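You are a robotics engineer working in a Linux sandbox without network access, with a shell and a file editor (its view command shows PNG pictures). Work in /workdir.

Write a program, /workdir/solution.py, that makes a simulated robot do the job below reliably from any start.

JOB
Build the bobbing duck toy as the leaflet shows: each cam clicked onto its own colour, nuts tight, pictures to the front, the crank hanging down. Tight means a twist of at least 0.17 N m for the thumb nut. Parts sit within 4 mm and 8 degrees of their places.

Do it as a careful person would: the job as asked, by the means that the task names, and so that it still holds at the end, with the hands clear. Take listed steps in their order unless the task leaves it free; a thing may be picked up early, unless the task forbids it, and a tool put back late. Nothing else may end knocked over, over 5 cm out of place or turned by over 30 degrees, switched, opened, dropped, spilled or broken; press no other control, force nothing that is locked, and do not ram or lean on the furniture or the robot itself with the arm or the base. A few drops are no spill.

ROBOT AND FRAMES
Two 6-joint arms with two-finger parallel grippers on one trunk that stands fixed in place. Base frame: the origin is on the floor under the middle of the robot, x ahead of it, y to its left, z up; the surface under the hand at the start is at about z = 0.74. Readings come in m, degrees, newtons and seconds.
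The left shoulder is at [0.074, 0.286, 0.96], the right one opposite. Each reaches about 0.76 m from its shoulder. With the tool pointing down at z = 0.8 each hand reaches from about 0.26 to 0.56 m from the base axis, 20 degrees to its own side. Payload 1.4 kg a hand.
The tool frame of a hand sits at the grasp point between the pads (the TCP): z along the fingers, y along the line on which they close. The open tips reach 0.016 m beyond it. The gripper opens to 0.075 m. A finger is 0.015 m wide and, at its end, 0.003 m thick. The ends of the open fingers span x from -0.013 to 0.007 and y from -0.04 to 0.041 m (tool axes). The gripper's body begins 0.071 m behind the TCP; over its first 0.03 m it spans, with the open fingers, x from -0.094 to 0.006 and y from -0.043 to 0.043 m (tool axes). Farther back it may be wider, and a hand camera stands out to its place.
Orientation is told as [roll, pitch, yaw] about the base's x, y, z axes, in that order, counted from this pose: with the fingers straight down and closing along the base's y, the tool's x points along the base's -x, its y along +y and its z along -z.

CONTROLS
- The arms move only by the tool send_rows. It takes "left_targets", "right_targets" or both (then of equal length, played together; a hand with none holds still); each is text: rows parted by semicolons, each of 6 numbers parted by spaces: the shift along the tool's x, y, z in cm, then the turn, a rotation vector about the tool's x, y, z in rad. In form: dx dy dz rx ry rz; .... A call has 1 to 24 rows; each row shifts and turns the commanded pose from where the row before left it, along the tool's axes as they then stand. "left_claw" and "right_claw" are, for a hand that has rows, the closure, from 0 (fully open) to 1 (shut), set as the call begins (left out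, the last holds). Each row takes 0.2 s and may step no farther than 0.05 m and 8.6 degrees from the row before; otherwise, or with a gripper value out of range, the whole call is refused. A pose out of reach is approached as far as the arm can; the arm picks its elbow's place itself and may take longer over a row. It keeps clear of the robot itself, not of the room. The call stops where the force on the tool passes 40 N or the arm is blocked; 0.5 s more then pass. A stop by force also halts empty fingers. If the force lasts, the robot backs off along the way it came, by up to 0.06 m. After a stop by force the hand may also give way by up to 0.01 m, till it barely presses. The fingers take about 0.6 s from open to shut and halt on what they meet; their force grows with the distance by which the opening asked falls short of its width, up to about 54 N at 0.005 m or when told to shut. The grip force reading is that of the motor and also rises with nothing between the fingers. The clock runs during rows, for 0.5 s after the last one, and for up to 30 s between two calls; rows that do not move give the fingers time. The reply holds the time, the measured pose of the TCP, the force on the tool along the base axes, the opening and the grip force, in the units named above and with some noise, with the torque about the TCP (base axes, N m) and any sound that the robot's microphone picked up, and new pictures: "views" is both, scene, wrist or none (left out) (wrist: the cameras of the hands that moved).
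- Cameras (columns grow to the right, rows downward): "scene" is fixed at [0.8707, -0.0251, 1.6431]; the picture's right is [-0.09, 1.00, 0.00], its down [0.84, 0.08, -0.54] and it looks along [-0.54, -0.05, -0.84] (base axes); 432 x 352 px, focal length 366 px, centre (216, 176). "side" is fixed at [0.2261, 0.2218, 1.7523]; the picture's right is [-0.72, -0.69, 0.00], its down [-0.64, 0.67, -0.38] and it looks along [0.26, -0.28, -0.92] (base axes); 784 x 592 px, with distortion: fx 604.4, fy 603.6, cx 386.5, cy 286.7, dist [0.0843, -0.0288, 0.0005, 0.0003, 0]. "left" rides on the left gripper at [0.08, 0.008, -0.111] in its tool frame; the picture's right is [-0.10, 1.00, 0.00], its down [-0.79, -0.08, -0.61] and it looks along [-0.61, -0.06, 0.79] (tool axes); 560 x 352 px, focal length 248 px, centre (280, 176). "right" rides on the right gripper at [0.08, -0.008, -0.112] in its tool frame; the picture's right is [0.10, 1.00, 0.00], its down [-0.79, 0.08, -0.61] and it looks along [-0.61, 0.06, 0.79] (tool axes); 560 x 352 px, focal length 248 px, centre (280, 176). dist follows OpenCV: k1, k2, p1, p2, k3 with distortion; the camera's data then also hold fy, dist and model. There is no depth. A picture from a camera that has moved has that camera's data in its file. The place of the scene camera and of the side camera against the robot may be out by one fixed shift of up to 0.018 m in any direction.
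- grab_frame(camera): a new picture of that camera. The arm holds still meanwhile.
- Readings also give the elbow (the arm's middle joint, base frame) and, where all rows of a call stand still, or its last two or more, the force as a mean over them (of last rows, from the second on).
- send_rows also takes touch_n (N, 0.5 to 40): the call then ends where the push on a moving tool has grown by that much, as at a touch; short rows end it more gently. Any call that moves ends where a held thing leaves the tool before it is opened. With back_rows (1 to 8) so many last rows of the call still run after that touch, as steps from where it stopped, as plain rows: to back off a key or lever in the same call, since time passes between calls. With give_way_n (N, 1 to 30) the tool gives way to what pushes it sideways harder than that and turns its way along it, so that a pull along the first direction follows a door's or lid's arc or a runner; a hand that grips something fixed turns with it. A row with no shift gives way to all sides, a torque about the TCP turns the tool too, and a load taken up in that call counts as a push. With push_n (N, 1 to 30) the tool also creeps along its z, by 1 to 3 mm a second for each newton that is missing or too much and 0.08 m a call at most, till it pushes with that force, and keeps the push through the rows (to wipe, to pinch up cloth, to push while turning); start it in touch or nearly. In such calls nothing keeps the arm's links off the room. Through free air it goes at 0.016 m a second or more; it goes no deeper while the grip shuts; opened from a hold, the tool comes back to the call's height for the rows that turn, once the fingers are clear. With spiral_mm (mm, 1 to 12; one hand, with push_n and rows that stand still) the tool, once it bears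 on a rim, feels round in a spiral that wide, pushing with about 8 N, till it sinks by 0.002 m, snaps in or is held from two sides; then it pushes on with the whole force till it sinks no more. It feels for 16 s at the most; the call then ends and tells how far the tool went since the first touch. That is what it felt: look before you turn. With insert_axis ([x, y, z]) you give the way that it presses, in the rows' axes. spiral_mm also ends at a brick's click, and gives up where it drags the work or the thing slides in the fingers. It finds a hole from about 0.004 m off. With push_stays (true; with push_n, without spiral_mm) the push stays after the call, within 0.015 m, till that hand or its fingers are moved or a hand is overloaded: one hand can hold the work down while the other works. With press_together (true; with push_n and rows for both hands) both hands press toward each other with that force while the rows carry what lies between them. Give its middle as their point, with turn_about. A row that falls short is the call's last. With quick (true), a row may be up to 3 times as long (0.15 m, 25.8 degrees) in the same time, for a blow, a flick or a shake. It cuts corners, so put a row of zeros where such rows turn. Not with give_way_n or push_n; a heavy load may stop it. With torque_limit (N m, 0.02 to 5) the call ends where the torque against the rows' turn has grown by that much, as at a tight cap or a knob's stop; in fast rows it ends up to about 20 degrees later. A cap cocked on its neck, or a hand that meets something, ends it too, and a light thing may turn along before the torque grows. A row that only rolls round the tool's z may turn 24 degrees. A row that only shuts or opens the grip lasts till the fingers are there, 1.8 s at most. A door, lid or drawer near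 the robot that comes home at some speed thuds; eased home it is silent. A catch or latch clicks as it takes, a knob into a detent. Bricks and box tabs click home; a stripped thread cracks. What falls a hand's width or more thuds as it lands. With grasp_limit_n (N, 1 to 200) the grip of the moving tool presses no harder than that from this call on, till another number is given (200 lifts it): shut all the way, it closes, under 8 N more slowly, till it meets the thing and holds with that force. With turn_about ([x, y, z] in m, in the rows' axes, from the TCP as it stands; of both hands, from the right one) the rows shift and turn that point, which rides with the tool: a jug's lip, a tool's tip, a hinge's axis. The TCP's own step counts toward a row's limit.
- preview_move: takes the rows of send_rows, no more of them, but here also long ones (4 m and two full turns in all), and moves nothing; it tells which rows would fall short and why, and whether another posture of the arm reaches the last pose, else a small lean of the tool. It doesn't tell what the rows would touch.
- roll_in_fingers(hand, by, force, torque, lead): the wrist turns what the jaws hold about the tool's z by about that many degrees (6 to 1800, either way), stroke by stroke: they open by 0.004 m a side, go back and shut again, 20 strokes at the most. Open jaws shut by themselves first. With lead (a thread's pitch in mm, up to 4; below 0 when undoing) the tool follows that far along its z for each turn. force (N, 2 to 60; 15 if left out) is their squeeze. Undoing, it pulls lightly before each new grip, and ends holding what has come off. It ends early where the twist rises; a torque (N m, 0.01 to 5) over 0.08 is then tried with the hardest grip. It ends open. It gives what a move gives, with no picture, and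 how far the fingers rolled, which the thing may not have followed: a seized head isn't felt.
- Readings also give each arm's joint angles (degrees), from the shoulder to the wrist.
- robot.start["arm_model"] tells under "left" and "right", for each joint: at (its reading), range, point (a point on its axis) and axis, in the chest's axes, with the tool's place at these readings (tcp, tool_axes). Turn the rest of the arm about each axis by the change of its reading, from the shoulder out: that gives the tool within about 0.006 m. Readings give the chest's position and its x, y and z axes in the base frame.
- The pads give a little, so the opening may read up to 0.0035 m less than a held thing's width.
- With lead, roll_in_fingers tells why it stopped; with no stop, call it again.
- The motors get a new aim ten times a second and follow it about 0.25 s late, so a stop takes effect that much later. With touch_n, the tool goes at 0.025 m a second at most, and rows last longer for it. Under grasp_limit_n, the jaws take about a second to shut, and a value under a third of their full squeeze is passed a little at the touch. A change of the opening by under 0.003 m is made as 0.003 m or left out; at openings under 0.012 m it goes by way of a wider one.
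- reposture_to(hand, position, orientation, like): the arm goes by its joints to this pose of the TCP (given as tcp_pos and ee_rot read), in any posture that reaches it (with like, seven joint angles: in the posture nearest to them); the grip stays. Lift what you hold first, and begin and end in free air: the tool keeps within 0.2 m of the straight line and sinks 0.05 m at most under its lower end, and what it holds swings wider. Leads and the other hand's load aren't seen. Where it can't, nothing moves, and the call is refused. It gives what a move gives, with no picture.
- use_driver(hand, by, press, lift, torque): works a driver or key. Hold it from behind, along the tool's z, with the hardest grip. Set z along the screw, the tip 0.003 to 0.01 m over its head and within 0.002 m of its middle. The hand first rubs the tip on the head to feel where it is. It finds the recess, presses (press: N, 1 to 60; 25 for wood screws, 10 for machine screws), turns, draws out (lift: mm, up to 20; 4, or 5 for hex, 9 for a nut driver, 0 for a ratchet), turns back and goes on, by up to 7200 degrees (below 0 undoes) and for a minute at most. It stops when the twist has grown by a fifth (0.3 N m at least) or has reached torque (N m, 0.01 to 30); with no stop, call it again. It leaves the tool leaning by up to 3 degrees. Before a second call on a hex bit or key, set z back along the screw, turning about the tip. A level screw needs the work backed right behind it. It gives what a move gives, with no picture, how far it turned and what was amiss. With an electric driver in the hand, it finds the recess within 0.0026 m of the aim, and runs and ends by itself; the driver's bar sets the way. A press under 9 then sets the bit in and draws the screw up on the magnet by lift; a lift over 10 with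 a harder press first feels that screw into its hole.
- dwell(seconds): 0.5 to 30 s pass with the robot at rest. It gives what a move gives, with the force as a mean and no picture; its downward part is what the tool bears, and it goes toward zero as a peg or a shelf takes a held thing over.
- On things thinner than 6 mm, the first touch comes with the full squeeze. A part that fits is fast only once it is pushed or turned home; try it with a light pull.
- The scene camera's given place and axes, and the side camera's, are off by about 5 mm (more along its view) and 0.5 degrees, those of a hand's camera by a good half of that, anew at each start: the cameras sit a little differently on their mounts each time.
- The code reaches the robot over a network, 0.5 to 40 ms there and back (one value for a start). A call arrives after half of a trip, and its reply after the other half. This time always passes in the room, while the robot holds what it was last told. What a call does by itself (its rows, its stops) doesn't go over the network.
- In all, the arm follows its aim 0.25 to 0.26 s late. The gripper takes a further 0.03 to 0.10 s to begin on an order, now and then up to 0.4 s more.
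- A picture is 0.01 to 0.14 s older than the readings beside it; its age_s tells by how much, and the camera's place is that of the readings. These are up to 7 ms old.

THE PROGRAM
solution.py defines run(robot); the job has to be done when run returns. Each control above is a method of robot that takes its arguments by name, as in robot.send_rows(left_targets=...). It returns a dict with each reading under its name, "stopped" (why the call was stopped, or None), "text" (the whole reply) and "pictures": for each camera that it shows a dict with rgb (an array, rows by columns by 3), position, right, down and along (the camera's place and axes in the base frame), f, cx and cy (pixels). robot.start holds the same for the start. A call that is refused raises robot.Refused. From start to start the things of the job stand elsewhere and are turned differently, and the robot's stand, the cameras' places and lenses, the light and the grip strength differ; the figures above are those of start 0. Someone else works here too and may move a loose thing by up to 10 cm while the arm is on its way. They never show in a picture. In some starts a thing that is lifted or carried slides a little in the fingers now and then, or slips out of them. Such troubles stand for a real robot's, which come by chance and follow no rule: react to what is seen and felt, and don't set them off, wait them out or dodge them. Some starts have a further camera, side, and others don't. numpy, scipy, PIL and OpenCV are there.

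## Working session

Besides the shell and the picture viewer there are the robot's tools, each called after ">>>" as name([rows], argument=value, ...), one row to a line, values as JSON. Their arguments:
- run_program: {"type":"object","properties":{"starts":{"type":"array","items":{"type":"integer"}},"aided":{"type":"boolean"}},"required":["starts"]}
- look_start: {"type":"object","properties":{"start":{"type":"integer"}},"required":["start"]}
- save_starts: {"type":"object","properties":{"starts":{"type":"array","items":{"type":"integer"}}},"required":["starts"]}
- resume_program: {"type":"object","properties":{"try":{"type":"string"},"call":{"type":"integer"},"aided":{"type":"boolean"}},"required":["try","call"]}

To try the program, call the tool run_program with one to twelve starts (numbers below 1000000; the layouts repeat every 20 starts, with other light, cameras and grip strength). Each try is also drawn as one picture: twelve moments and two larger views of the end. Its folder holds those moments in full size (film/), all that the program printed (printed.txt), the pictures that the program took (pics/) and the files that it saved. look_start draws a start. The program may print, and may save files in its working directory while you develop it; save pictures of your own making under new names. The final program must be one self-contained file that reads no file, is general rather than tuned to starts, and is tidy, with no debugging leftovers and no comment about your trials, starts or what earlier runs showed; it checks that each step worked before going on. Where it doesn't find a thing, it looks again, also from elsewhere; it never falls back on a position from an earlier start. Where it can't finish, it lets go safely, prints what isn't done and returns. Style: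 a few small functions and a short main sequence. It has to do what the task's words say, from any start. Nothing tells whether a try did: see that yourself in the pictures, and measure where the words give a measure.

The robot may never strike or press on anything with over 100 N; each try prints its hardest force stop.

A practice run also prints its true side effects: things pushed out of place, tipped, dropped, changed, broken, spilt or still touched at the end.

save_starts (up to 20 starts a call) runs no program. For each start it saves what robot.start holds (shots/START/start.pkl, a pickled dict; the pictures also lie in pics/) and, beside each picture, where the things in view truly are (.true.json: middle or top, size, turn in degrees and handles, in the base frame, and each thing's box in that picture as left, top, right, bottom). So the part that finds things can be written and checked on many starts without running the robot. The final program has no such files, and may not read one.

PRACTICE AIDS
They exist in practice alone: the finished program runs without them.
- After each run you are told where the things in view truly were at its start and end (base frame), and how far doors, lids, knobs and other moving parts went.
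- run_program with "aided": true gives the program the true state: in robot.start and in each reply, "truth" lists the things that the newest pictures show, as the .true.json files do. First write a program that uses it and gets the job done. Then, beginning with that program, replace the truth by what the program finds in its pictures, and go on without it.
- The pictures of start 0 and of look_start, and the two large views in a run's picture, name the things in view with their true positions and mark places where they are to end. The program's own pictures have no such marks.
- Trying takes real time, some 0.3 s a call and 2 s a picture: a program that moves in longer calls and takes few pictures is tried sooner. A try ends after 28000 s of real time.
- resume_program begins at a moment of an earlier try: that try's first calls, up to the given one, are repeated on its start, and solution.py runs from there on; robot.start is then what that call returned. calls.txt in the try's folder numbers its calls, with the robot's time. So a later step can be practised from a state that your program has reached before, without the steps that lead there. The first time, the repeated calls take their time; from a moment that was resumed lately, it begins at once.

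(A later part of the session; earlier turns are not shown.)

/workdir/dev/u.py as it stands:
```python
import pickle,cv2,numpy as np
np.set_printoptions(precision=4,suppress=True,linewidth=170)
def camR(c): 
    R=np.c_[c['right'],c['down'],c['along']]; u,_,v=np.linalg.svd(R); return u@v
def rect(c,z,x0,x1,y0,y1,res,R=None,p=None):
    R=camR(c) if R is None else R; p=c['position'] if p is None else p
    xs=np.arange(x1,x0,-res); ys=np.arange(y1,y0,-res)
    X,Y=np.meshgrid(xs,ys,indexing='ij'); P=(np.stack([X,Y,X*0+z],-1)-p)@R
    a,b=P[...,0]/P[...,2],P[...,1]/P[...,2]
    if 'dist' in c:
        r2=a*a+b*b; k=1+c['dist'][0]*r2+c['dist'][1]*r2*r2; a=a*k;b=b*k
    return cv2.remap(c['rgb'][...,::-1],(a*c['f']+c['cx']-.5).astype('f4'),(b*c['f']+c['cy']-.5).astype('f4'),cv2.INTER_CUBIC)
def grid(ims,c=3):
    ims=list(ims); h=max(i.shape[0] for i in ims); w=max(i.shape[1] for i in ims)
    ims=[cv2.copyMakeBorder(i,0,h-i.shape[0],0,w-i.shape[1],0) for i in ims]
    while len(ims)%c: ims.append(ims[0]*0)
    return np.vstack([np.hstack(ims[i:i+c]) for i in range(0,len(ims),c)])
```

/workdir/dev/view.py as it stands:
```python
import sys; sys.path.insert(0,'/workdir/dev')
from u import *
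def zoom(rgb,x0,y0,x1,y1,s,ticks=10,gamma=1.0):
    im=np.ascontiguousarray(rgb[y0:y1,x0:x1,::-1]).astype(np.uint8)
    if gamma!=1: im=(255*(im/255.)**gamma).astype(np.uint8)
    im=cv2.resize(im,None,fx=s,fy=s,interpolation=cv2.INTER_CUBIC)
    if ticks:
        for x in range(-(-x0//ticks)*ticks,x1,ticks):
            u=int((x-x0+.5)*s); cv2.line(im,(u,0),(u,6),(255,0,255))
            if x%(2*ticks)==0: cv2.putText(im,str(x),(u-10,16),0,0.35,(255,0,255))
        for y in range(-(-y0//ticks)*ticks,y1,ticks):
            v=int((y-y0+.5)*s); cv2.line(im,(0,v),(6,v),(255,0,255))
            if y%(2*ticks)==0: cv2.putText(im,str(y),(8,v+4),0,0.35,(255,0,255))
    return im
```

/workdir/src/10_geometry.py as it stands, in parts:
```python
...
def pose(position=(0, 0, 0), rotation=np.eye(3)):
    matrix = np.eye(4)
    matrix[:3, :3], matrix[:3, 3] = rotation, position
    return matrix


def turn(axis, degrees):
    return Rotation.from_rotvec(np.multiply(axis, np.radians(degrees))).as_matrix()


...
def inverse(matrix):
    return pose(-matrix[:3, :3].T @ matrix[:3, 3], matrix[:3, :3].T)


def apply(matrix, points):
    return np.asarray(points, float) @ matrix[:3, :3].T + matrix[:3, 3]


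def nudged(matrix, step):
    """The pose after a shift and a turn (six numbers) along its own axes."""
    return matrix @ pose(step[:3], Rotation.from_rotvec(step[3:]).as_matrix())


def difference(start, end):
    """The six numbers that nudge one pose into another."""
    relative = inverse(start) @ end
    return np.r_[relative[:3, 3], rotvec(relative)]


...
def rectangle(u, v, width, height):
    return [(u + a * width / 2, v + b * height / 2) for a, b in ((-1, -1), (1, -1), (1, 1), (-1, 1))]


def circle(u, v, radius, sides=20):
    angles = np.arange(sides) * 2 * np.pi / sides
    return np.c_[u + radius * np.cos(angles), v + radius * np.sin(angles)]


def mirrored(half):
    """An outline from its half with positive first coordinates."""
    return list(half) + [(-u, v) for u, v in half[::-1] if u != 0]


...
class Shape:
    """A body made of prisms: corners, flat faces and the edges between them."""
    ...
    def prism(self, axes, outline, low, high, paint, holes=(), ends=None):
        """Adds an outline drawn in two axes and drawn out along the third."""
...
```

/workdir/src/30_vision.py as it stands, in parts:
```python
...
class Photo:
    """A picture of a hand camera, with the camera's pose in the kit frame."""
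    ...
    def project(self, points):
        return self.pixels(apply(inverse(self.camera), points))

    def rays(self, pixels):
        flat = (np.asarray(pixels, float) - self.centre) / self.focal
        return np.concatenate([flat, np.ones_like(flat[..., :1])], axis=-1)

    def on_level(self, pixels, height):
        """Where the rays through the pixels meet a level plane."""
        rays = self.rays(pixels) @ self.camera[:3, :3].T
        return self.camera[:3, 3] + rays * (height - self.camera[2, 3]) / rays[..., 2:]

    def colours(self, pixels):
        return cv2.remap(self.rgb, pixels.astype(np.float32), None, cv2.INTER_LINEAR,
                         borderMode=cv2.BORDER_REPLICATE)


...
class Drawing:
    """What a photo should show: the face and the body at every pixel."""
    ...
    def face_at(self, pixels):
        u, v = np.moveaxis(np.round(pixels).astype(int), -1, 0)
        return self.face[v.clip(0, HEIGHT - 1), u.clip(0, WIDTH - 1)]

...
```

View /workdir/tmp/m.png

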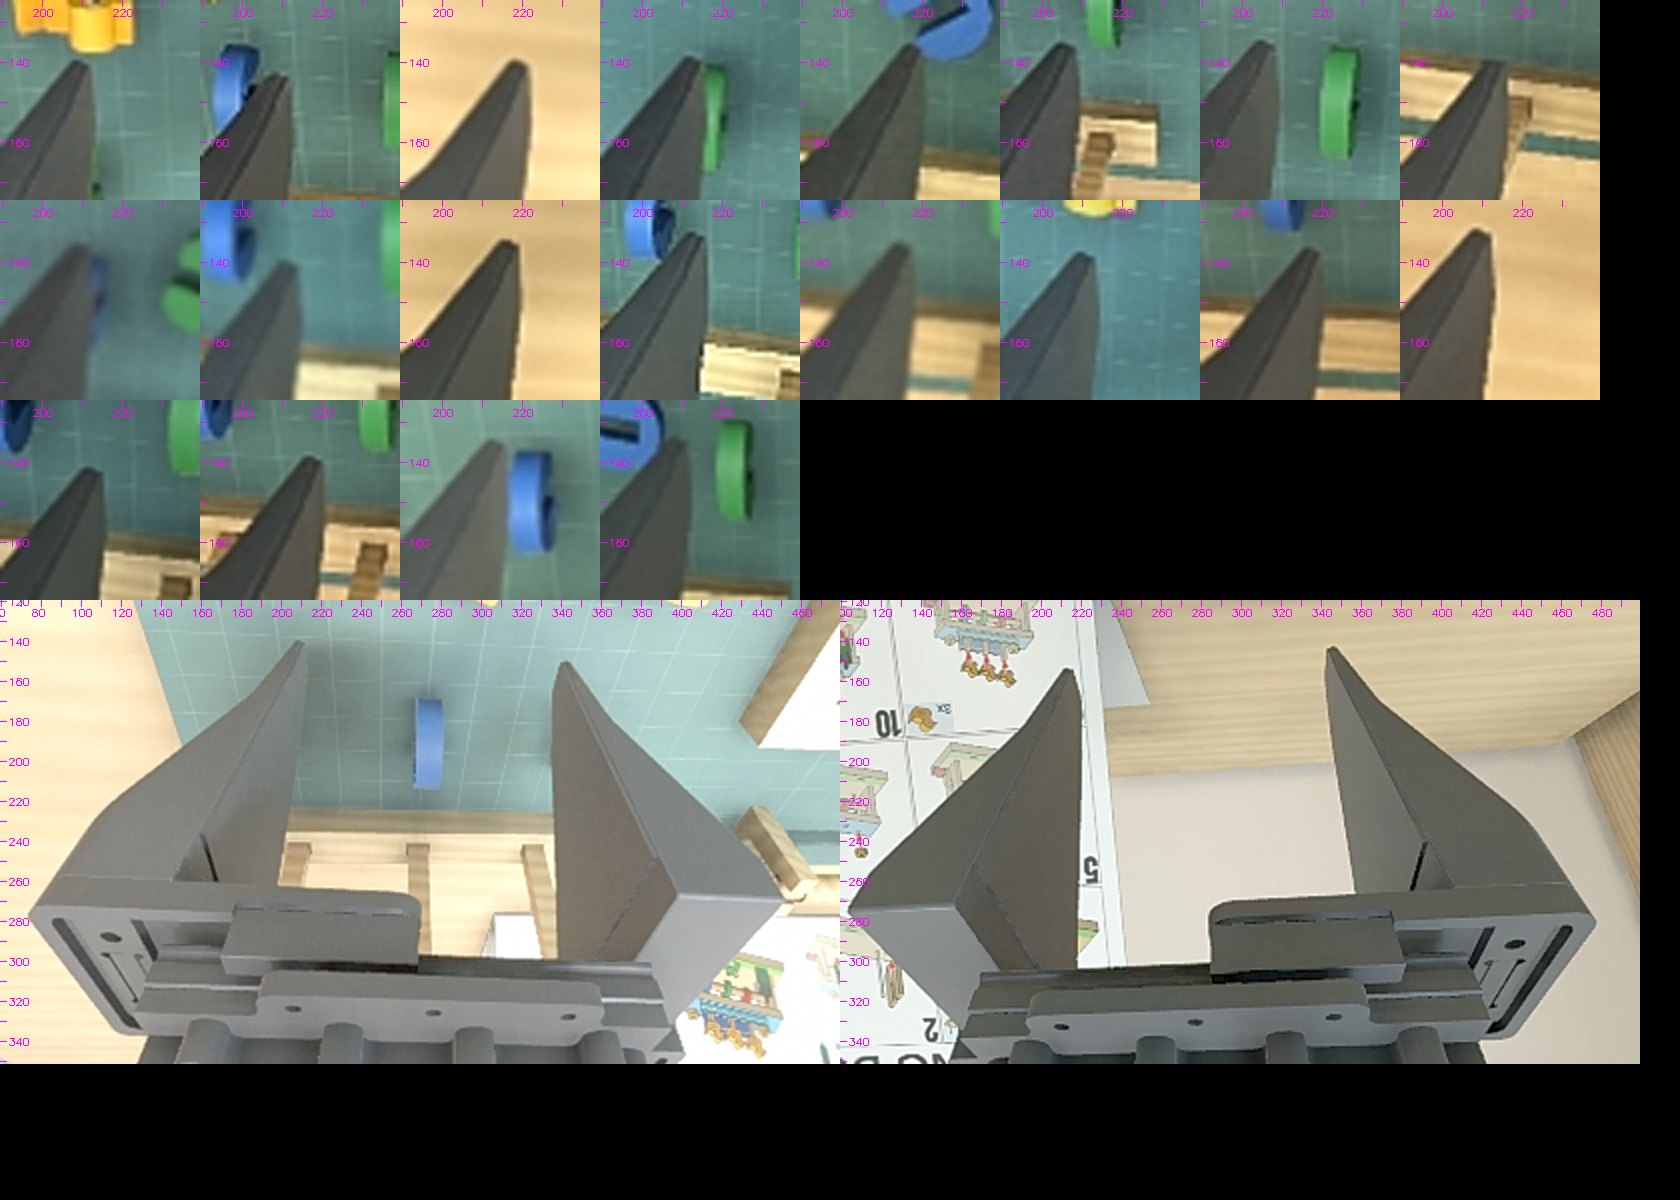

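```bash
cd /workdir; cat > src/31_edges.py <<'E'
class Edges:
    """Points on the visible edges of some bodies, and how well the photo fits beside each."""

    STEP = 0.5

    def __init__(self, drawing, names, reach, spacing=4.0, grid=False):
        self.photo = drawing.photo
        found = [outline_points(drawing, name, spacing) for name in names]
        found += [grid_points(drawing, 2 * spacing)] if grid else []
        self.points, self.across, self.contrast = (np.concatenate(column) for column in zip(*found))
        self.pixels = self.photo.project(self.points)
        self.offsets = np.arange(-reach, reach + self.STEP / 2, self.STEP)
        self.response = self.responses() if len(self.points) else np.zeros((0, len(self.offsets)))

    def responses(self):
        """The strength of the expected step, or of a grid line, at each offset across an edge."""
        offsets = np.arange(-3, len(self.offsets) + 3) * self.STEP + self.offsets[0]
        spots = self.pixels[:, None] + offsets[:, None] * self.across[:, None]
        along = (self.across @ [[0, 1], [-1, 0]])[:, None]
        profile = np.mean([self.photo.colours(spots + k * along) for k in (-2, -1, 0, 1, 2)], axis=0)
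        size = np.linalg.norm(self.contrast, axis=1)
        slope = (profile[:, 5:-1] + profile[:, 4:-2] - profile[:, 2:-4] - profile[:, 1:-5]) / 3
        signed = np.einsum("nlc,nc->nl", slope, self.contrast / np.maximum(size, 1e-9)[:, None])
        step = np.where(size[:, None] > 45, signed, 0.5 * np.linalg.norm(slope, axis=2))
        grey = profile.mean(2)
        ridge = 2 * np.minimum(grey[:, 3:-3] - grey[:, :-6], grey[:, 3:-3] - grey[:, 6:])
        ridge = np.minimum(ridge, grey[:, 3:-3] * 2 - grey[:, :-6] - grey[:, 6:] - 0.0 * ridge)
        line = 1.5 * (2 * grey[:, 3:-3] - grey[:, :-6] - grey[:, 6:]) * (np.abs(grey[:, :-6] - grey[:, 6:]) < 10)
        return np.maximum(np.where(size[:, None] > 0, step, line), 0)

    def peaks(self, count=3):
        """The best few offsets for each point, and how much each is to be believed."""
        before, middle, after = self.response[:, :-2], self.response[:, 1:-1], self.response[:, 2:]
        height = np.where((middle > before) & (middle >= after), middle, 0)
        best = np.argsort(-height, axis=1)[:, :count]
        before, middle, after, height = (np.take_along_axis(a, best, 1) for a in (before, middle, after, height))
        fraction = 0.5 * (before - after) / np.minimum(before - 2 * middle + after, -1e-6)
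        belief = height ** 2 / (height ** 2 + 10 ** 2) * (height / np.maximum(height[:, :1], 1e-6)) ** 0.5
        return self.offsets[best + 1] + self.STEP * fraction.clip(-1, 1), belief

    def slopes(self, pivot):
        """How far each point moves across its edge for a nudge of the pivot."""
        local = apply(inverse(self.photo.camera), self.points)
        pull = np.c_[self.across, -(self.across * local[:, :2]).sum(1) / local[:, 2]]
        pull = (pull * self.photo.focal / local[:, 2:]) @ self.photo.camera[:3, :3].T @ pivot[:3, :3]
        return np.c_[pull, np.cross(apply(inverse(pivot), self.points), pull)]


def spaced_points(photo, starts, ends, spacing):
    """Points along segments, evenly spaced in the photo, with the direction across them."""
    to_camera = inverse(photo.camera)
    a, b = apply(to_camera, starts), apply(to_camera, ends)
    low, high = np.zeros(len(a)), np.ones(len(a))
    side, rise = (np.array([WIDTH, HEIGHT]) / 2 - 4) / photo.focal
    for plane, least in (((1, 0, side), 0), ((-1, 0, side), 0), ((0, 1, rise), 0), ((0, -1, rise), 0), (Z, 2 * NEAR)):
        first, second = a @ plane - least, b @ plane - least
        crossing = first / np.where(first == second, 1e-9, first - second)
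        low = np.where(first < 0, np.maximum(low, np.where(second < 0, 1, crossing)), low)
        high = np.where(second < 0, np.minimum(high, crossing), high)
    seen = low < high
    a, b = (a + (b - a) * low[:, None])[seen], (a + (b - a) * high[:, None])[seen]
    span = photo.pixels(b) - photo.pixels(a)
    length = np.linalg.norm(span, axis=1)
    counts = np.where(length > 1.5, np.maximum(np.floor(length / spacing - 0.3), 1), 0).astype(int)
    index = np.repeat(np.arange(len(a)), counts)
    part = ((np.arange(len(index)) - np.repeat(np.cumsum(counts) - counts, counts) + 1) / (counts[index] + 1))[:, None]
    near, far = (1 - part) / a[index, 2:], part / b[index, 2:]
    return (a[index] * near + b[index] * far) / (near + far), (span[index] / length[index, None]) @ [[0, 1], [-1, 0]]


def outline_points(drawing, name, spacing):
    """The visible creases and silhouettes of a body, with the step in colour across them."""
    photo = drawing.photo
    shape, place = drawing.bodies[name]
    corners, normals = apply(place, shape.corners), shape.normals @ place[:3, :3].T
    start, end, one, other = shape.edges.T
    sight = corners[start] - photo.camera[:3, 3]
    front, back = (sight * normals[one]).sum(1) < 0, (sight * normals[other]).sum(1) < 0
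    crease = (normals[one] * normals[other]).sum(1) < 0.8
    drawn = (front != back) | (front & crease)
    local, across = spaced_points(photo, corners[start[drawn]], corners[end[drawn]], spacing)
    pixels = photo.pixels(local)
    sides = [drawing.face_at(pixels + sign * 1.6 * across) for sign in (-1, 1)]
    gaps = np.array([((drawing.planes[side] * local).sum(1) - 1) * local[:, 2] for side in sides])
    own = np.array([drawing.names[side] == name for side in sides])
    contrast = drawing.colours[sides[1]] - drawing.colours[sides[0]]
    keep = (gaps < np.where(own, 3.0, 0.6)).all(0) & (own & (np.abs(gaps) < 3)).any(0)
    keep &= np.linalg.norm(contrast, axis=1) > 8
    for sign in (-1, 1):
        keep &= (drawing.paints[drawing.face_at(pixels + sign * 4 * across)] != "finger") | name.startswith("finger")
    return apply(photo.camera, local[keep]), across[keep], contrast[keep]


def grid_points(drawing, spacing):
    """The points of the mat's grid lines that lie open and near enough to be seen."""
    photo = drawing.photo
    local, across = spaced_points(photo, *GRID_LINES, spacing)
    pixels = photo.pixels(local)
    points = apply(photo.camera, local)
    keep = np.linalg.norm(photo.on_level(pixels + across, 0) - points, axis=1) < 2.2
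    for k in (-5, 0, 5):
        keep &= drawing.paints[drawing.face_at(pixels + k * across)] == "mat"
    return points[keep], across[keep], np.zeros((keep.sum(), 3))


def rough_step(sets, pivot, spread, tries=1500):
    """The nudge that brings most edges onto a likely place, searched over the whole spread."""
    slopes = np.concatenate([edges.slopes(pivot) for edges in sets]) * spread
    response = np.concatenate([edges.response for edges in sets])
    thinned = np.s_[::max(1, len(slopes) // 400)]
    slopes, merit = slopes[thinned], (response / (response + 20)).astype(np.float32)[thinned]
    rows, middle = np.arange(len(slopes)), merit.shape[1] // 2
    random = np.random.default_rng(0)
    guesses = random.normal(size=(2 * tries, 6))
    scale = np.linalg.inv(np.linalg.cholesky(slopes.T @ slopes / len(slopes) + np.eye(6) * 4.0))
    for blur in (4.0, 3.0, 2.0, 1.2, 0.8):
        width = 2 * round(blur) + 1
        soft = cv2.blur(cv2.dilate(merit, np.ones((1, width))), (width, 1))
        soft = np.pad(soft - soft.mean(1, keepdims=True), ((0, 0), (1, 1)))
        columns = np.round(guesses @ slopes.T / Edges.STEP).astype(int) + middle + 1
        score = soft[rows, columns.clip(0, soft.shape[1] - 1)].mean(1) - 0.002 * (guesses ** 2).sum(1)
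        best = guesses[np.argsort(-score)[:tries // 15]]
        guesses = np.r_[best, np.repeat(best, 14, axis=0) + 0.5 * blur * random.normal(size=(14 * len(best), 6)) @ scale]
    return best[0] * spread


def fine_step(sets, pivot, spread, expected, widths):
    """The nudge that fits the edges best, its covariance and the share of edges that were found."""
    slopes = np.concatenate([edges.slopes(pivot) for edges in sets])
    offsets, belief = (np.concatenate(column) for column in zip(*(edges.peaks() for edges in sets)))
    prior = np.diag(1 / np.square(spread))
    step = np.zeros(6)
    for width in np.repeat(widths, 3):
        misses = offsets - (slopes @ step)[:, None]
        share = belief * np.exp(-0.5 * (misses / width) ** 2)
        share *= belief / (share.sum(1, keepdims=True) + 0.15)
        information = (slopes.T * share.sum(1)) @ slopes / (2 * width) ** 2 + prior
        step = np.linalg.solve(information, slopes.T @ (share * offsets).sum(1) / (2 * width) ** 2 + prior @ expected)
    found = ((np.abs(misses) < 1.0) & (belief > 0.25)).any(1)
    return step, np.linalg.inv(information), found
E
cat > dev/lib.py <<'E'
import glob,sys,pickle,time
sys.path.insert(0,'/workdir/dev')
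def load(upto='99'):
    g={}
    for f in sorted(glob.glob('/workdir/src/*.py')):
        if f.split('/')[-1][:2]<=upto: exec(compile(open(f).read(),f,'exec'),g)
    return g
E
cat > dev/calib0.py <<'E'
from lib import *
G=load('39'); globals().update(G)
from view import *
P=dict(mx0=-181,mx1=151,my0=-375,my1=386,gx=9,gy=10,gs=20,
 bx0=-66,bx1=42,bw=250,bh=18,grass=-38,sy=98,sx=0,sl=41,sw=9.6,stx=16,sty=80,str=3,sth=110,fx=-52,fw=4.6,fl=22,rl=13,ry=70,
 rkw=22,rkl=200,rky=270,rkh=14,rodl=160,rodw=22,rodh=14,rody=-270,rodx=125,r1=-80,r2=-10,r3=55,r4=125,
 cy0=115,cy1=-80,cx=120,cw=40,ct=8,ch=42,
 dhx=16,dhy=80,dhr=3.5,dsq=11,dsy=45,dsx=0,dbx=20,dbl=50,dbw=4.6,dfx=-20,dfl=37,dx=-135,dy=0,dw=58,dl=224,dh=16,
 ckh=85,ckn=11,ckd=35)
def build(P):
    globals().update({'_'+k:v for k,v in P.items()})
    B={}
    B['mat']=(Shape().box((_mx0+_mx1)/2,(_my0+_my1)/2,_mx1-_mx0,_my1-_my0,-3,0,'mat'),pose())
    s=Shape().box((_grass+_bx1)/2,0,_bx1-_grass,_bw,0,_bh,'wood',[rectangle(_sx,y,_sl,_sw) for y in(-_sy,_sy)])
    s.box((_grass+_bx0)/2,0,_grass-_bx0,_bw,0,_bh,'wood',[rectangle(_fx,y,_fw,l) for y,l in((0,_fl),(_ry,_rl),(-_ry,_rl))],ends=('wood','grass'))
    B['base']=(s,pose())
    s=Shape()
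    for y in(-_sty,_sty): s.prism('xyz',circle(_stx,y,_str),_bh,_sth,'steel')
    B['studs']=(s,pose())
    s=Shape()
    for x in(_r1,_r2,_r3,_r4): s.box(x,_rky,_rkw,_rkl,0,_rkh,'wood')
    s.box(_rodx,_rody,_rodw,_rodl,0,_rodh,'wood')
    for y in(_cy0,_cy1): s.box(_cx,y,_cw,_ct,0,_ch,'wood')
    B['racks']=(s,pose())
    B['deck']=(Shape().box(0,0,_dw,_dl,0,_dh,'wood',[circle(_dhx,y,_dhr) for y in(-_dhy,_dhy)]+[rectangle(_dsx,y,_dsq,_dsq) for y in(-_dsy,0,_dsy)]+[rectangle(_dbx,0,_dbw,_dbl),rectangle(_dfx,0,_dbw,_dfl)],ends=('wood','pond')),pose((_dx,_dy,0)))
    ck=Shape().prism('yzx',mirrored([(29,_rkh),(29,_ckh),(_ckn/2+3,_ckh),(_ckn/2,_ckh-4),(_ckn/2,_ckh-_ckd)]),-4.5,4.5,'wood')
    for i,y in enumerate((220,320)): B['cheek%d'%i]=(ck,pose((125,y,0)))
    rod=Shape().box(0,0,10,10,_rodh,79,'wood')
    for i,y in enumerate((-210,-270,-330)): B['rod%d'%i]=(rod,pose((125,y,0)))
    B['teal']=(Shape().box(-10,290,4,150,_rkh,32,'teal'),pose()); B['navy']=(Shape().box(55,290,4,112,_rkh,43,'navy'),pose())
    for i,(y,w,h) in enumerate(((205,30,87),(270,46,48),(335,30,87))): B['card%d'%i]=(Shape().box(-80,y,4,w,_rkh,h,'leaf'),pose())
    B['shaft']=(Shape().prism('zxy',circle(40,120,8),-100,125,'wood'),pose())
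    xs=np.arange(-9,8)*_gs+_gx; ys=np.arange(-19,19)*_gs+_gy
    G['GRID_LINES']=(np.array([(x,_my0,0) for x in xs]+[(_mx0,y,0) for y in ys]),np.array([(x,_my1,0) for x in xs]+[(_mx1,y,0) for y in ys]))
    return B
FING={'right':[(207,136),(216,140),(212,255),(272,264),(272,292),(332,295),(332,160),(340,146),(456,268),(400,352),(130,352),(70,276)],
      'left':[(210,149),(224,160),(224,297),(283,294),(283,266),(350,260),(339,142),(349,138),(483,276),(425,352),(150,352),(100,272)]}
def blocker(ph,h):
    return Shape().prism('xyz',ph.rays(np.array(FING[h]))[:,:2]*20,20,20.1,'finger'),ph.camera
ORG=np.array([409,-60,749.])
def photo(c): return Photo(c,pose(c['position']*1000-ORG,camR(c)))
def overlay(ph,sets,s=2,found=None):
    im=cv2.resize(ph.rgb[...,::-1].astype(np.uint8),None,fx=s,fy=s,interpolation=cv2.INTER_CUBIC)
    for e in sets:
        if not len(e.points): continue
        o,b=e.peaks(); ok=((abs(o)<1)&(b>.25)).any(1)
        for p,k in zip(e.pixels,ok): cv2.circle(im,tuple(np.round(((p+.5)*s-.5)*8).astype(int)),8,(255,0,255) if k else (0,0,255),-1,cv2.LINE_AA,3)
    return im
NAMES=['mat','base','racks','deck','cheek0','cheek1','rod0','rod1','rod2','studs']
def locate(ph,h,B,rough=True,grid=False):
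    spread=np.r_[5,5,5,np.radians([2.5,2.5,2.5])]
    start=ph.camera.copy()
    for reach,w in ((30,None),(14,None),(6,(2,1.2)),(3,(1,.6))):
        if w is None and not rough: continue
        d=Drawing(ph,dict(B,finger=blocker(ph,h)))
        e=Edges(d,NAMES,reach,grid=grid and reach==3)
        pivot=ph.camera
        if w is None: step=rough_step([e],pivot,spread*reach/30)
        else: step,cov,found=fine_step([e],pivot,spread,-difference(pivot,start),w)
        ph.camera=pivot@inverse(nudged(np.eye(4),step))
    return e,found,difference(start,ph.camera)
if __name__=='__main__':
    rec=pickle.load(open('/workdir/runs/004_start0/rec.pkl','rb'))
    B=build(P); ims=[]
    for i in (0,17,22,24,36,37):
        h,l,c=rec[i]; ph=photo(c); t=time.time()
        e,found,d=locate(ph,h,B); print(i,found.mean().round(2),len(found),d[:3].round(1),np.degrees(d[3:]).round(1),time.time()-t)
        e=Edges(Drawing(ph,dict(B,finger=blocker(ph,h))),NAMES,3,grid=True)
        ims.append(overlay(ph,[e],1.6)[:430])
    cv2.imwrite('/workdir/tmp/m.png',grid(ims,2))
E
cd dev; python3 calib0.py
```

```text
0 0.58 629 [ 1.4 -7.2  1.8] [-1.1  1.8  3. ] 0.22989225387573242
17 0.56 924 [ 5.6  3.4 -3.7] [1.6 0.2 1.3] 0.16931939125061035
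22 0.65 1159 [-4.1  1.6 -0.3] [1.2 1.5 2.3] 0.21660327911376953
24 0.61 884 [-1.6  0.4 -5.3] [-0.2  0.6  0.1] 0.15324854850769043
36 0.48 1080 [-3.7 -7.1  2.4] [-0.7  0.5  0.4] 0.1742544174194336
37 0.57 1223 [-3.9 -1.2  1.2] [0.5 0.3 0.1] 0.1624443531036377
```

View /workdir/tmp/m.png

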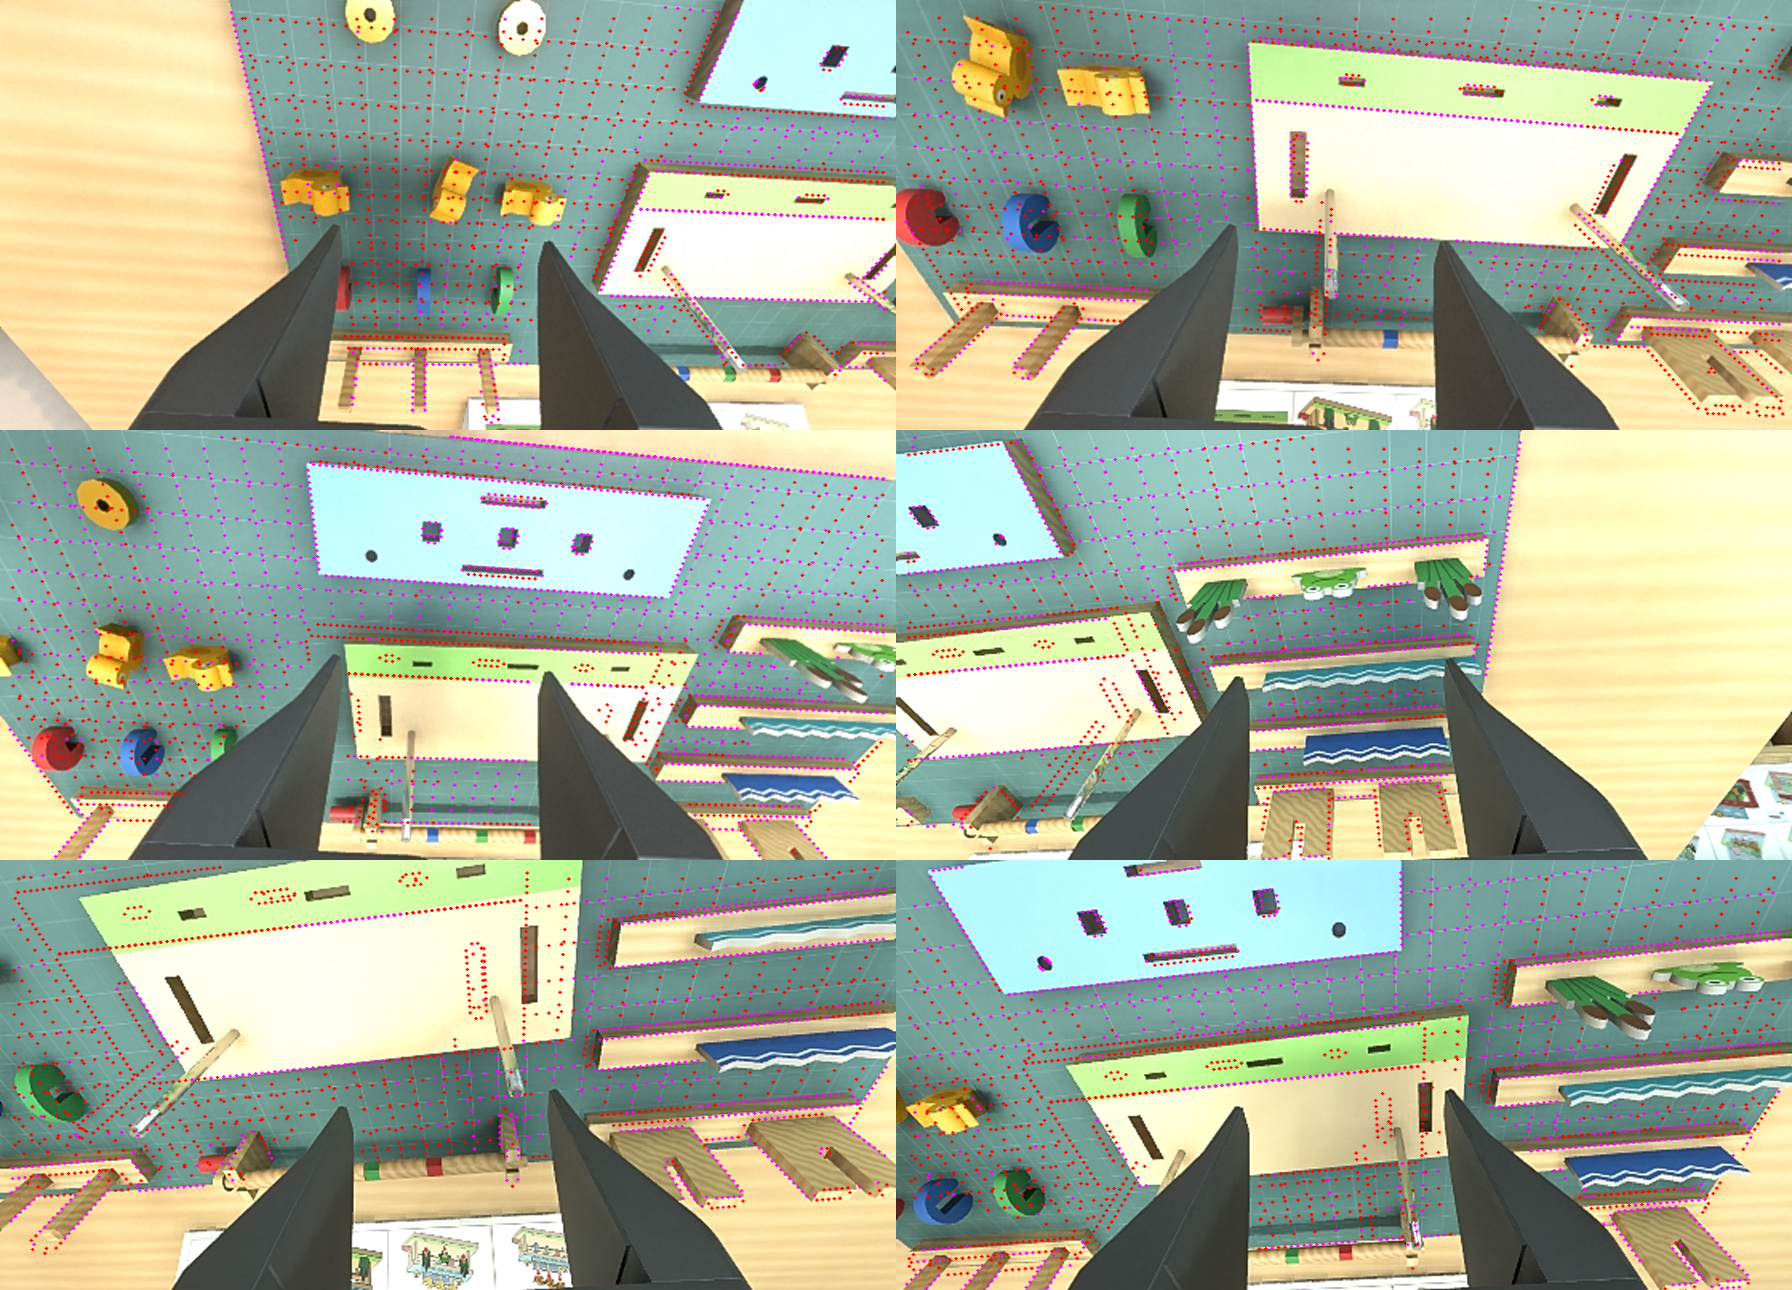

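```bash
cd /workdir/dev; python3 - <<'E'
s=open('calib0.py').read()
s=s.replace("my0=-375,my1=386,gx=9,gy=10","my0=-395,my1=366,gx=9,gy=10").replace("rky=270","rky=250").replace("rody=-270","rody=-290").replace("cy0=115,cy1=-80","cy0=92,cy1=-102").replace("dy=0,","dy=-20,")
s=s.replace("(220,320)","(200,300)").replace("(-210,-270,-330)","(-230,-290,-350)").replace(",290,4,",",270,4,").replace("((205,30,87),(270,46,48),(335,30,87))","((185,30,87),(250,46,48),(315,30,87))").replace("circle(40,120,8),-100,125","circle(40,120,8),-115,105").replace("[409,-60,749.]","[409,-40,749.]").replace("np.arange(-19,19)","np.arange(-20,18)")
s=s.replace("dy=-20,","dy=-20,by=0,").replace("B['base']=(s,pose())","B['base']=(s,pose((0,_by,0)))").replace("B['studs']=(s,pose())","B['studs']=(s,pose((0,_by,0)))")
open('calib0.py','w').write(s)
E
cat > ba.py <<'E'
from lib import *
import numpy as np
def segs(B,G,names):
    A=[];Bb=[]
    for n in names:
        s,p=B[n]; c=G['apply'](p,s.corners); A.append(c[s.edges[:,0]]); Bb.append(c[s.edges[:,1]])
    if 'mat' in names:
        A.append(G['GRID_LINES'][0]); Bb.append(G['GRID_LINES'][1])
    return np.concatenate(A).astype(float),np.concatenate(Bb).astype(float)
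def attach(pts,A,B):
    d=B-A; t=(((pts[:,None]-A)*d).sum(2)/np.maximum((d*d).sum(1),1e-9)).clip(0,1)
    dist=np.linalg.norm(A+t[...,None]*d-pts[:,None],axis=2); k=dist.argmin(1)
    return k,t[np.arange(len(k)),k][:,None]
def bundle(G,P,build,photos,extra,names,free,reach,width,grid=True,camspread=None,pspread=3.0,verbose=True):
    """photos: list of Photo; extra(ph) -> dict of blockers"""
    Edges,Drawing=G['Edges'],G['Drawing']
    D=[]
    for k in free:
        Q=dict(P); Q[k]+=0.01; D.append(segs(build(Q),G,names))
    B=build(P); A0,B0=segs(B,G,names)
    dA=np.array([(a-A0)/0.01 for a,b in D]); dB=np.array([(b-B0)/0.01 for a,b in D])
    data=[]
    for ph in photos:
        e=Edges(Drawing(ph,dict(B,**extra(ph))),names,reach,grid=grid,spacing=3)
        if not len(e.points): data.append(None); continue
        k,t=attach(e.points,A0,B0)
        Jc=e.slopes(ph.camera); pull=e.slopes(np.eye(4))[:,:3]
        Jp=np.einsum('pnc,nc->np',dA[:,k]*(1-t)+dB[:,k]*t,pull)
        data.append((Jc,Jp,*e.peaks()))
    n=len(free); x=np.zeros(n); cs=[np.zeros(6) for _ in photos]
    cp=np.diag(1/np.square(np.r_[20,20,20,.1,.1,.1] if camspread is None else camspread))
    for w in np.repeat(width,4):
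        H=np.eye(n)/pspread**2; g=np.zeros(n); keep=[]; stats=[]
        for dd,c in zip(data,cs):
            if dd is None: keep.append(None); stats.append((0,0)); continue
            Jc,Jp,o,b=dd
            m=o-(Jc@c+Jp@x)[:,None]; sh=b*np.exp(-.5*(m/w)**2); sh*=b/(sh.sum(1,keepdims=True)+.15)
            W=sh.sum(1)/(2*w)**2; r=(sh*o).sum(1)/(2*w)**2
            Hcc=np.linalg.inv((Jc.T*W)@Jc+cp); Hcp=(Jc.T*W)@Jp; gc=Jc.T@r
            H+=(Jp.T*W)@Jp-Hcp.T@Hcc@Hcp; g+=Jp.T@r-Hcp.T@Hcc@gc; keep.append((Hcc,Hcp,gc))
            stats.append((((abs(m)<1)&(b>.25)).any(1).mean(),np.sqrt((sh*m*m).sum()/sh.sum())))
        x=np.linalg.solve(H,g); cs=[k[0]@(k[2]-k[1]@x) if k else np.zeros(6) for k in keep]
    for k,v in zip(free,x): P[k]+=v
    for ph,c in zip(photos,cs): ph.camera=ph.camera@G['inverse'](G['nudged'](np.eye(4),c))
    sd=np.sqrt(np.diag(np.linalg.inv(H)))
    return np.array(stats),dict(zip(free,sd))
E
cat > calib1.py <<'E'
from calib0 import *
from ba import *
rec=pickle.load(open('/workdir/runs/004_start0/rec.pkl','rb'))
use=[i for i in range(41) if i not in (10,12,29,30,9,13)]
phs=[]
B=build(P)
for i in use:
    ph=photo(rec[i][2]); ph.h=rec[i][0]; ph.i=i; ph.read=ph.camera.copy(); e,f,d=locate(ph,ph.h,B); phs.append(ph)
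free=[k for k in P if k not in('gs','dx','dy')]
for it,(reach,w) in enumerate([(10,(4,3,2)),(10,(3,2,1.2)),(6,(2,1.2)),(4,(1.2,.8)),(3,(.8,.5)),(3,(.8,.5))]):
    st,sd=bundle(G,P,build,phs,lambda ph:dict(finger=blocker(ph,ph.h)),NAMES,free,reach,w,grid=it>1)
    print(st.mean(0))
    if it in(1,2):
        B=build(P)
        for ph in phs: ph.camera=ph.read.copy(); locate(ph,ph.h,B)
print(' '.join(f'{k}={P[k]:.2f}({sd[k]:.2f})' for k in free))
for ph,s in zip(phs,st):
    d=difference(ph.read,ph.camera); print(ph.i,s.round(2),d[:3].round(1),np.degrees(d[3:]).round(1),end=' | ' if ph.i%2==0 else '\n')
pickle.dump((P,{ph.i:ph.camera for ph in phs}),open('cal1.pkl','wb'))
E
python3 calib1.py
```

```text
[0.5468 1.2853]
[0.7477 0.6516]
[0.8064 0.5393]
[0.8149 0.3704]
[0.8171 0.2634]
[0.8171 0.2631]
mx0=-180.00(0.05) mx1=159.52(0.06) my0=-399.41(0.06) my1=359.91(0.09) gx=10.22(0.03) gy=10.14(0.03) bx0=-62.23(0.05) bx1=45.31(0.07) bw=251.35(0.14) bh=17.86(0.05) grass=-35.13(0.05) sy=100.24(0.07) sx=-4.46(0.19) sl=40.75(0.36) sw=8.99(0.14) stx=15.66(0.08) sty=77.97(0.08) str=2.98(0.04) sth=111.01(0.38) fx=-49.62(0.10) fw=4.18(0.20) fl=22.28(0.78) rl=13.65(0.49) ry=71.06(0.25) rkw=22.24(0.04) rkl=190.33(0.13) rky=250.11(0.07) rkh=14.92(0.04) rodl=170.27(0.20) rodw=26.28(0.08) rodh=14.87(0.06) rody=-290.17(0.10) rodx=125.21(0.06) r1=-79.91(0.05) r2=-9.89(0.05) r3=55.17(0.05) r4=123.30(0.06) cy0=95.02(0.08) cy1=-105.05(0.08) cx=120.06(0.09) cw=31.99(0.15) ct=9.20(0.09) ch=45.95(0.08) dhx=16.03(0.08) dhy=80.13(0.08) dhr=3.54(0.05) dsq=10.74(0.05) dsy=45.08(0.05) dsx=0.03(0.04) dbx=19.10(0.04) dbl=50.90(0.30) dbw=4.30(0.05) dfx=-19.00(0.04) dfl=37.05(0.21) by=6.44(0.05) dw=58.32(0.05) dl=224.65(0.09) dh=15.94(0.05) ckh=85.10(0.07) ckn=10.66(0.09) ckd=38.96(0.14)
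0 [0.77 0.25] [-1.2 -3.2 -0.1] [-1.1  1.9  2.5] | 1 [0.78 0.21] [-0.7 -2.4 -0.3] [-1.1  1.9  2.4]
2 [0.76 0.21] [-3.5 -2.8 -0.9] [-1.2  1.7  2.6] | 3 [0.62 0.24] [-1.5 -0.9 -1.7] [-0.7  1.7  2.2]
4 [0.83 0.21] [-2.7 -2.6 -0.1] [-1.2  2.   2.6] | 5 [0.76 0.22] [-1.7 -0.6 -1.7] [-0.7  1.7  2.2]
6 [0.82 0.24] [ 4.6 -7.7 -0.3] [-2.5 -0.6  0.9] | 7 [0.89 0.2 ] [-1.   5.8 -1.8] [2.  1.6 2.2]
8 [0.88 0.23] [-3.2 -1.5 -2.5] [-0.7  1.5  2.2] | 11 [0.85 0.24] [-5.9  0.2 -1.3] [0.3 1.6 2.1]
14 [0.87 0.23] [-7.1 -0.6 -0.1] [0.5 1.4 1.7] | 15 [0.9  0.23] [-3.2 -0.8 -1. ] [0.6 1.5 1.8]
16 [0.77 0.24] [-4.2  0.7 -0.3] [0.8 1.1 2. ] | 17 [0.73 0.24] [-2.3 -0.7 -0.8] [0.4 1.4 2.2]
18 [0.79 0.25] [-3.2 -0.3 -1.1] [0.4 1.3 2.3] | 19 [0.74 0.25] [-4.   0.2 -1.4] [0.4 1.3 2.3]
20 [0.79 0.3 ] [-4.5  1.2 -0.3] [0.8 0.9 2.2] | 21 [0.78 0.3 ] [-5.1 -0.9 -0.6] [1.3 1.  1.3]
22 [0.84 0.31] [-2.1 -0.5 -1.2] [0.6 1.1 2. ] | 23 [0.81 0.32] [-1.  -4.   0.8] [-1.4  1.8  2.5]
24 [0.85 0.32] [ 1.9 -7.  -1.1] [-1.5 -0.5 -0.3] | 25 [0.81 0.33] [ 2.5 -3.8 -2.6] [-1.4 -0.5 -0.5]
26 [0.77 0.3 ] [ 0.9 -6.8 -1.1] [-1.5 -0.6 -0.1] | 27 [0.89 0.23] [ 1.8 -3.4 -3.5] [-1.1 -0.3 -0.3]
28 [0.92 0.24] [ 0.7 -5.5 -2.4] [-1.3 -0.5 -0.1] | 31 [0.83 0.27] [-2.1 -4.6 -0.2] [-0.7  0.7  0.5]
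32 [0.87 0.26] [ 4.5 -2.7 -1.7] [ 0.1 -1.4 -0.7] | 33 [0.83 0.26] [ 0.8 -5.7 -2.8] [-1.  -0.4 -0.3]
34 [0.93 0.22] [ 2.1 -4.4 -2.7] [-0.9 -0.3 -0.4] | 35 [0.82 0.26] [ 1.7 -6.5 -1.9] [-1.  -0.5 -0.3]
36 [0.79 0.33] [ 0.9 -6.9 -0. ] [-1.1 -0.5 -0.3] | 37 [0.83 0.3 ] [ 0.5 -7.2  0.2] [-1.1 -0.6 -0.3]
38 [0.81 0.31] [ 1.2 -6.8 -0.1] [-1.1 -0.7 -0.4] | 39 [0.83 0.3 ] [ 0.7 -7.2  0.5] [-1.2 -0.6 -0.4]
40 [0.84 0.35] [ 2.2 -9.5  0.3] [-1.9 -0.3 -0.1] | 
```

```bash
cd /workdir/dev; python3 - <<'E'
s=open('calib0.py').read()
s=s.replace("by=0,","by=6,bx=0,byaw=0,rkw4=26,rkl4=190,").replace("pose((0,_by,0))","pose((_bx,_by,0),turn(Z,_byaw))")
s=s.replace("for x in(_r1,_r2,_r3,_r4): s.box(x,_rky,_rkw,_rkl,0,_rkh,'wood')","for x in(_r1,_r2,_r3): s.box(x,_rky,_rkw,_rkl,0,_rkh,'wood')\n    s.box(_r4,_rky,_rkw4,_rkl4,0,_rkh,'wood')")
s=s.replace("mx0=-181,mx1=151,my0=-395,my1=366,gx=9","mx0=-180,mx1=160,my0=-400,my1=360,gx=10").replace("rkl=200","rkl=190").replace("rkh=14,rodl=160,rodw=22,rodh=14","rkh=15,rodl=170,rodw=26,rodh=15").replace("cy0=92,cy1=-102,cx=120,cw=40,ct=8,ch=42","cy0=95,cy1=-105,cx=120,cw=32,ct=9,ch=46").replace("bx0=-66,bx1=42","bx0=-62,bx1=45").replace("grass=-38,sy=98","grass=-35,sy=100").replace("fx=-52","fx=-50")
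open('calib0.py','w').write(s)
s=open('calib1.py').read()
s=s.replace("('gs','dx','dy')","('gs','dx','dy','sx')").replace("for ph,s in zip(phs,st):","for ph,s in []:")
s+='''
B=build(P);ims=[]
for ph in phs:
    if ph.i in (17,19,36,38):
        e=Edges(Drawing(ph,dict(B,finger=blocker(ph,ph.h))),NAMES,3,grid=True); ims.append(overlay(ph,[e],1.6)[:400])
cv2.imwrite('/workdir/tmp/m.png',grid(ims,2))
'''
open('calib1.py','w').write(s)
E
python3 calib1.py
```

```text
[0.7834 0.8495]
[0.8127 0.4889]
[0.8457 0.4381]
[0.8493 0.3285]
[0.8482 0.246 ]
[0.8483 0.2457]
mx0=-180.02(0.05) mx1=159.47(0.07) my0=-399.41(0.06) my1=359.88(0.09) gx=10.23(0.03) gy=10.14(0.03) bx0=-62.24(0.15) bx1=45.13(0.15) bw=250.67(0.12) bh=18.00(0.05) grass=-35.19(0.15) sy=100.08(0.07) sl=40.71(0.29) sw=8.99(0.13) stx=16.14(0.16) sty=80.06(0.06) str=2.81(0.04) sth=110.35(0.31) fx=-48.03(0.16) fw=4.21(0.13) fl=23.00(0.57) rl=13.75(0.38) ry=72.07(0.19) rkw=22.26(0.04) rkl=190.30(0.15) rky=250.11(0.07) rkh=14.89(0.04) rodl=170.27(0.20) rodw=26.27(0.08) rodh=14.87(0.06) rody=-290.16(0.10) rodx=125.20(0.06) r1=-79.92(0.05) r2=-9.87(0.05) r3=55.20(0.05) r4=125.25(0.07) cy0=95.04(0.08) cy1=-105.04(0.08) cx=120.10(0.09) cw=31.99(0.15) ct=9.21(0.09) ch=45.92(0.08) dhx=16.03(0.08) dhy=80.12(0.08) dhr=3.54(0.05) dsq=10.74(0.05) dsy=45.08(0.05) dsx=0.02(0.04) dbx=19.09(0.04) dbl=50.90(0.30) dbw=4.30(0.05) dfx=-19.00(0.04) dfl=37.05(0.21) by=6.79(0.04) bx=-1.70(0.15) byaw=1.60(0.01) rkw4=26.14(0.11) rkl4=190.17(0.21) dw=58.30(0.05) dl=224.61(0.09) dh=15.95(0.05) ckh=85.11(0.07) ckn=10.66(0.09) ckd=38.98(0.14)
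```

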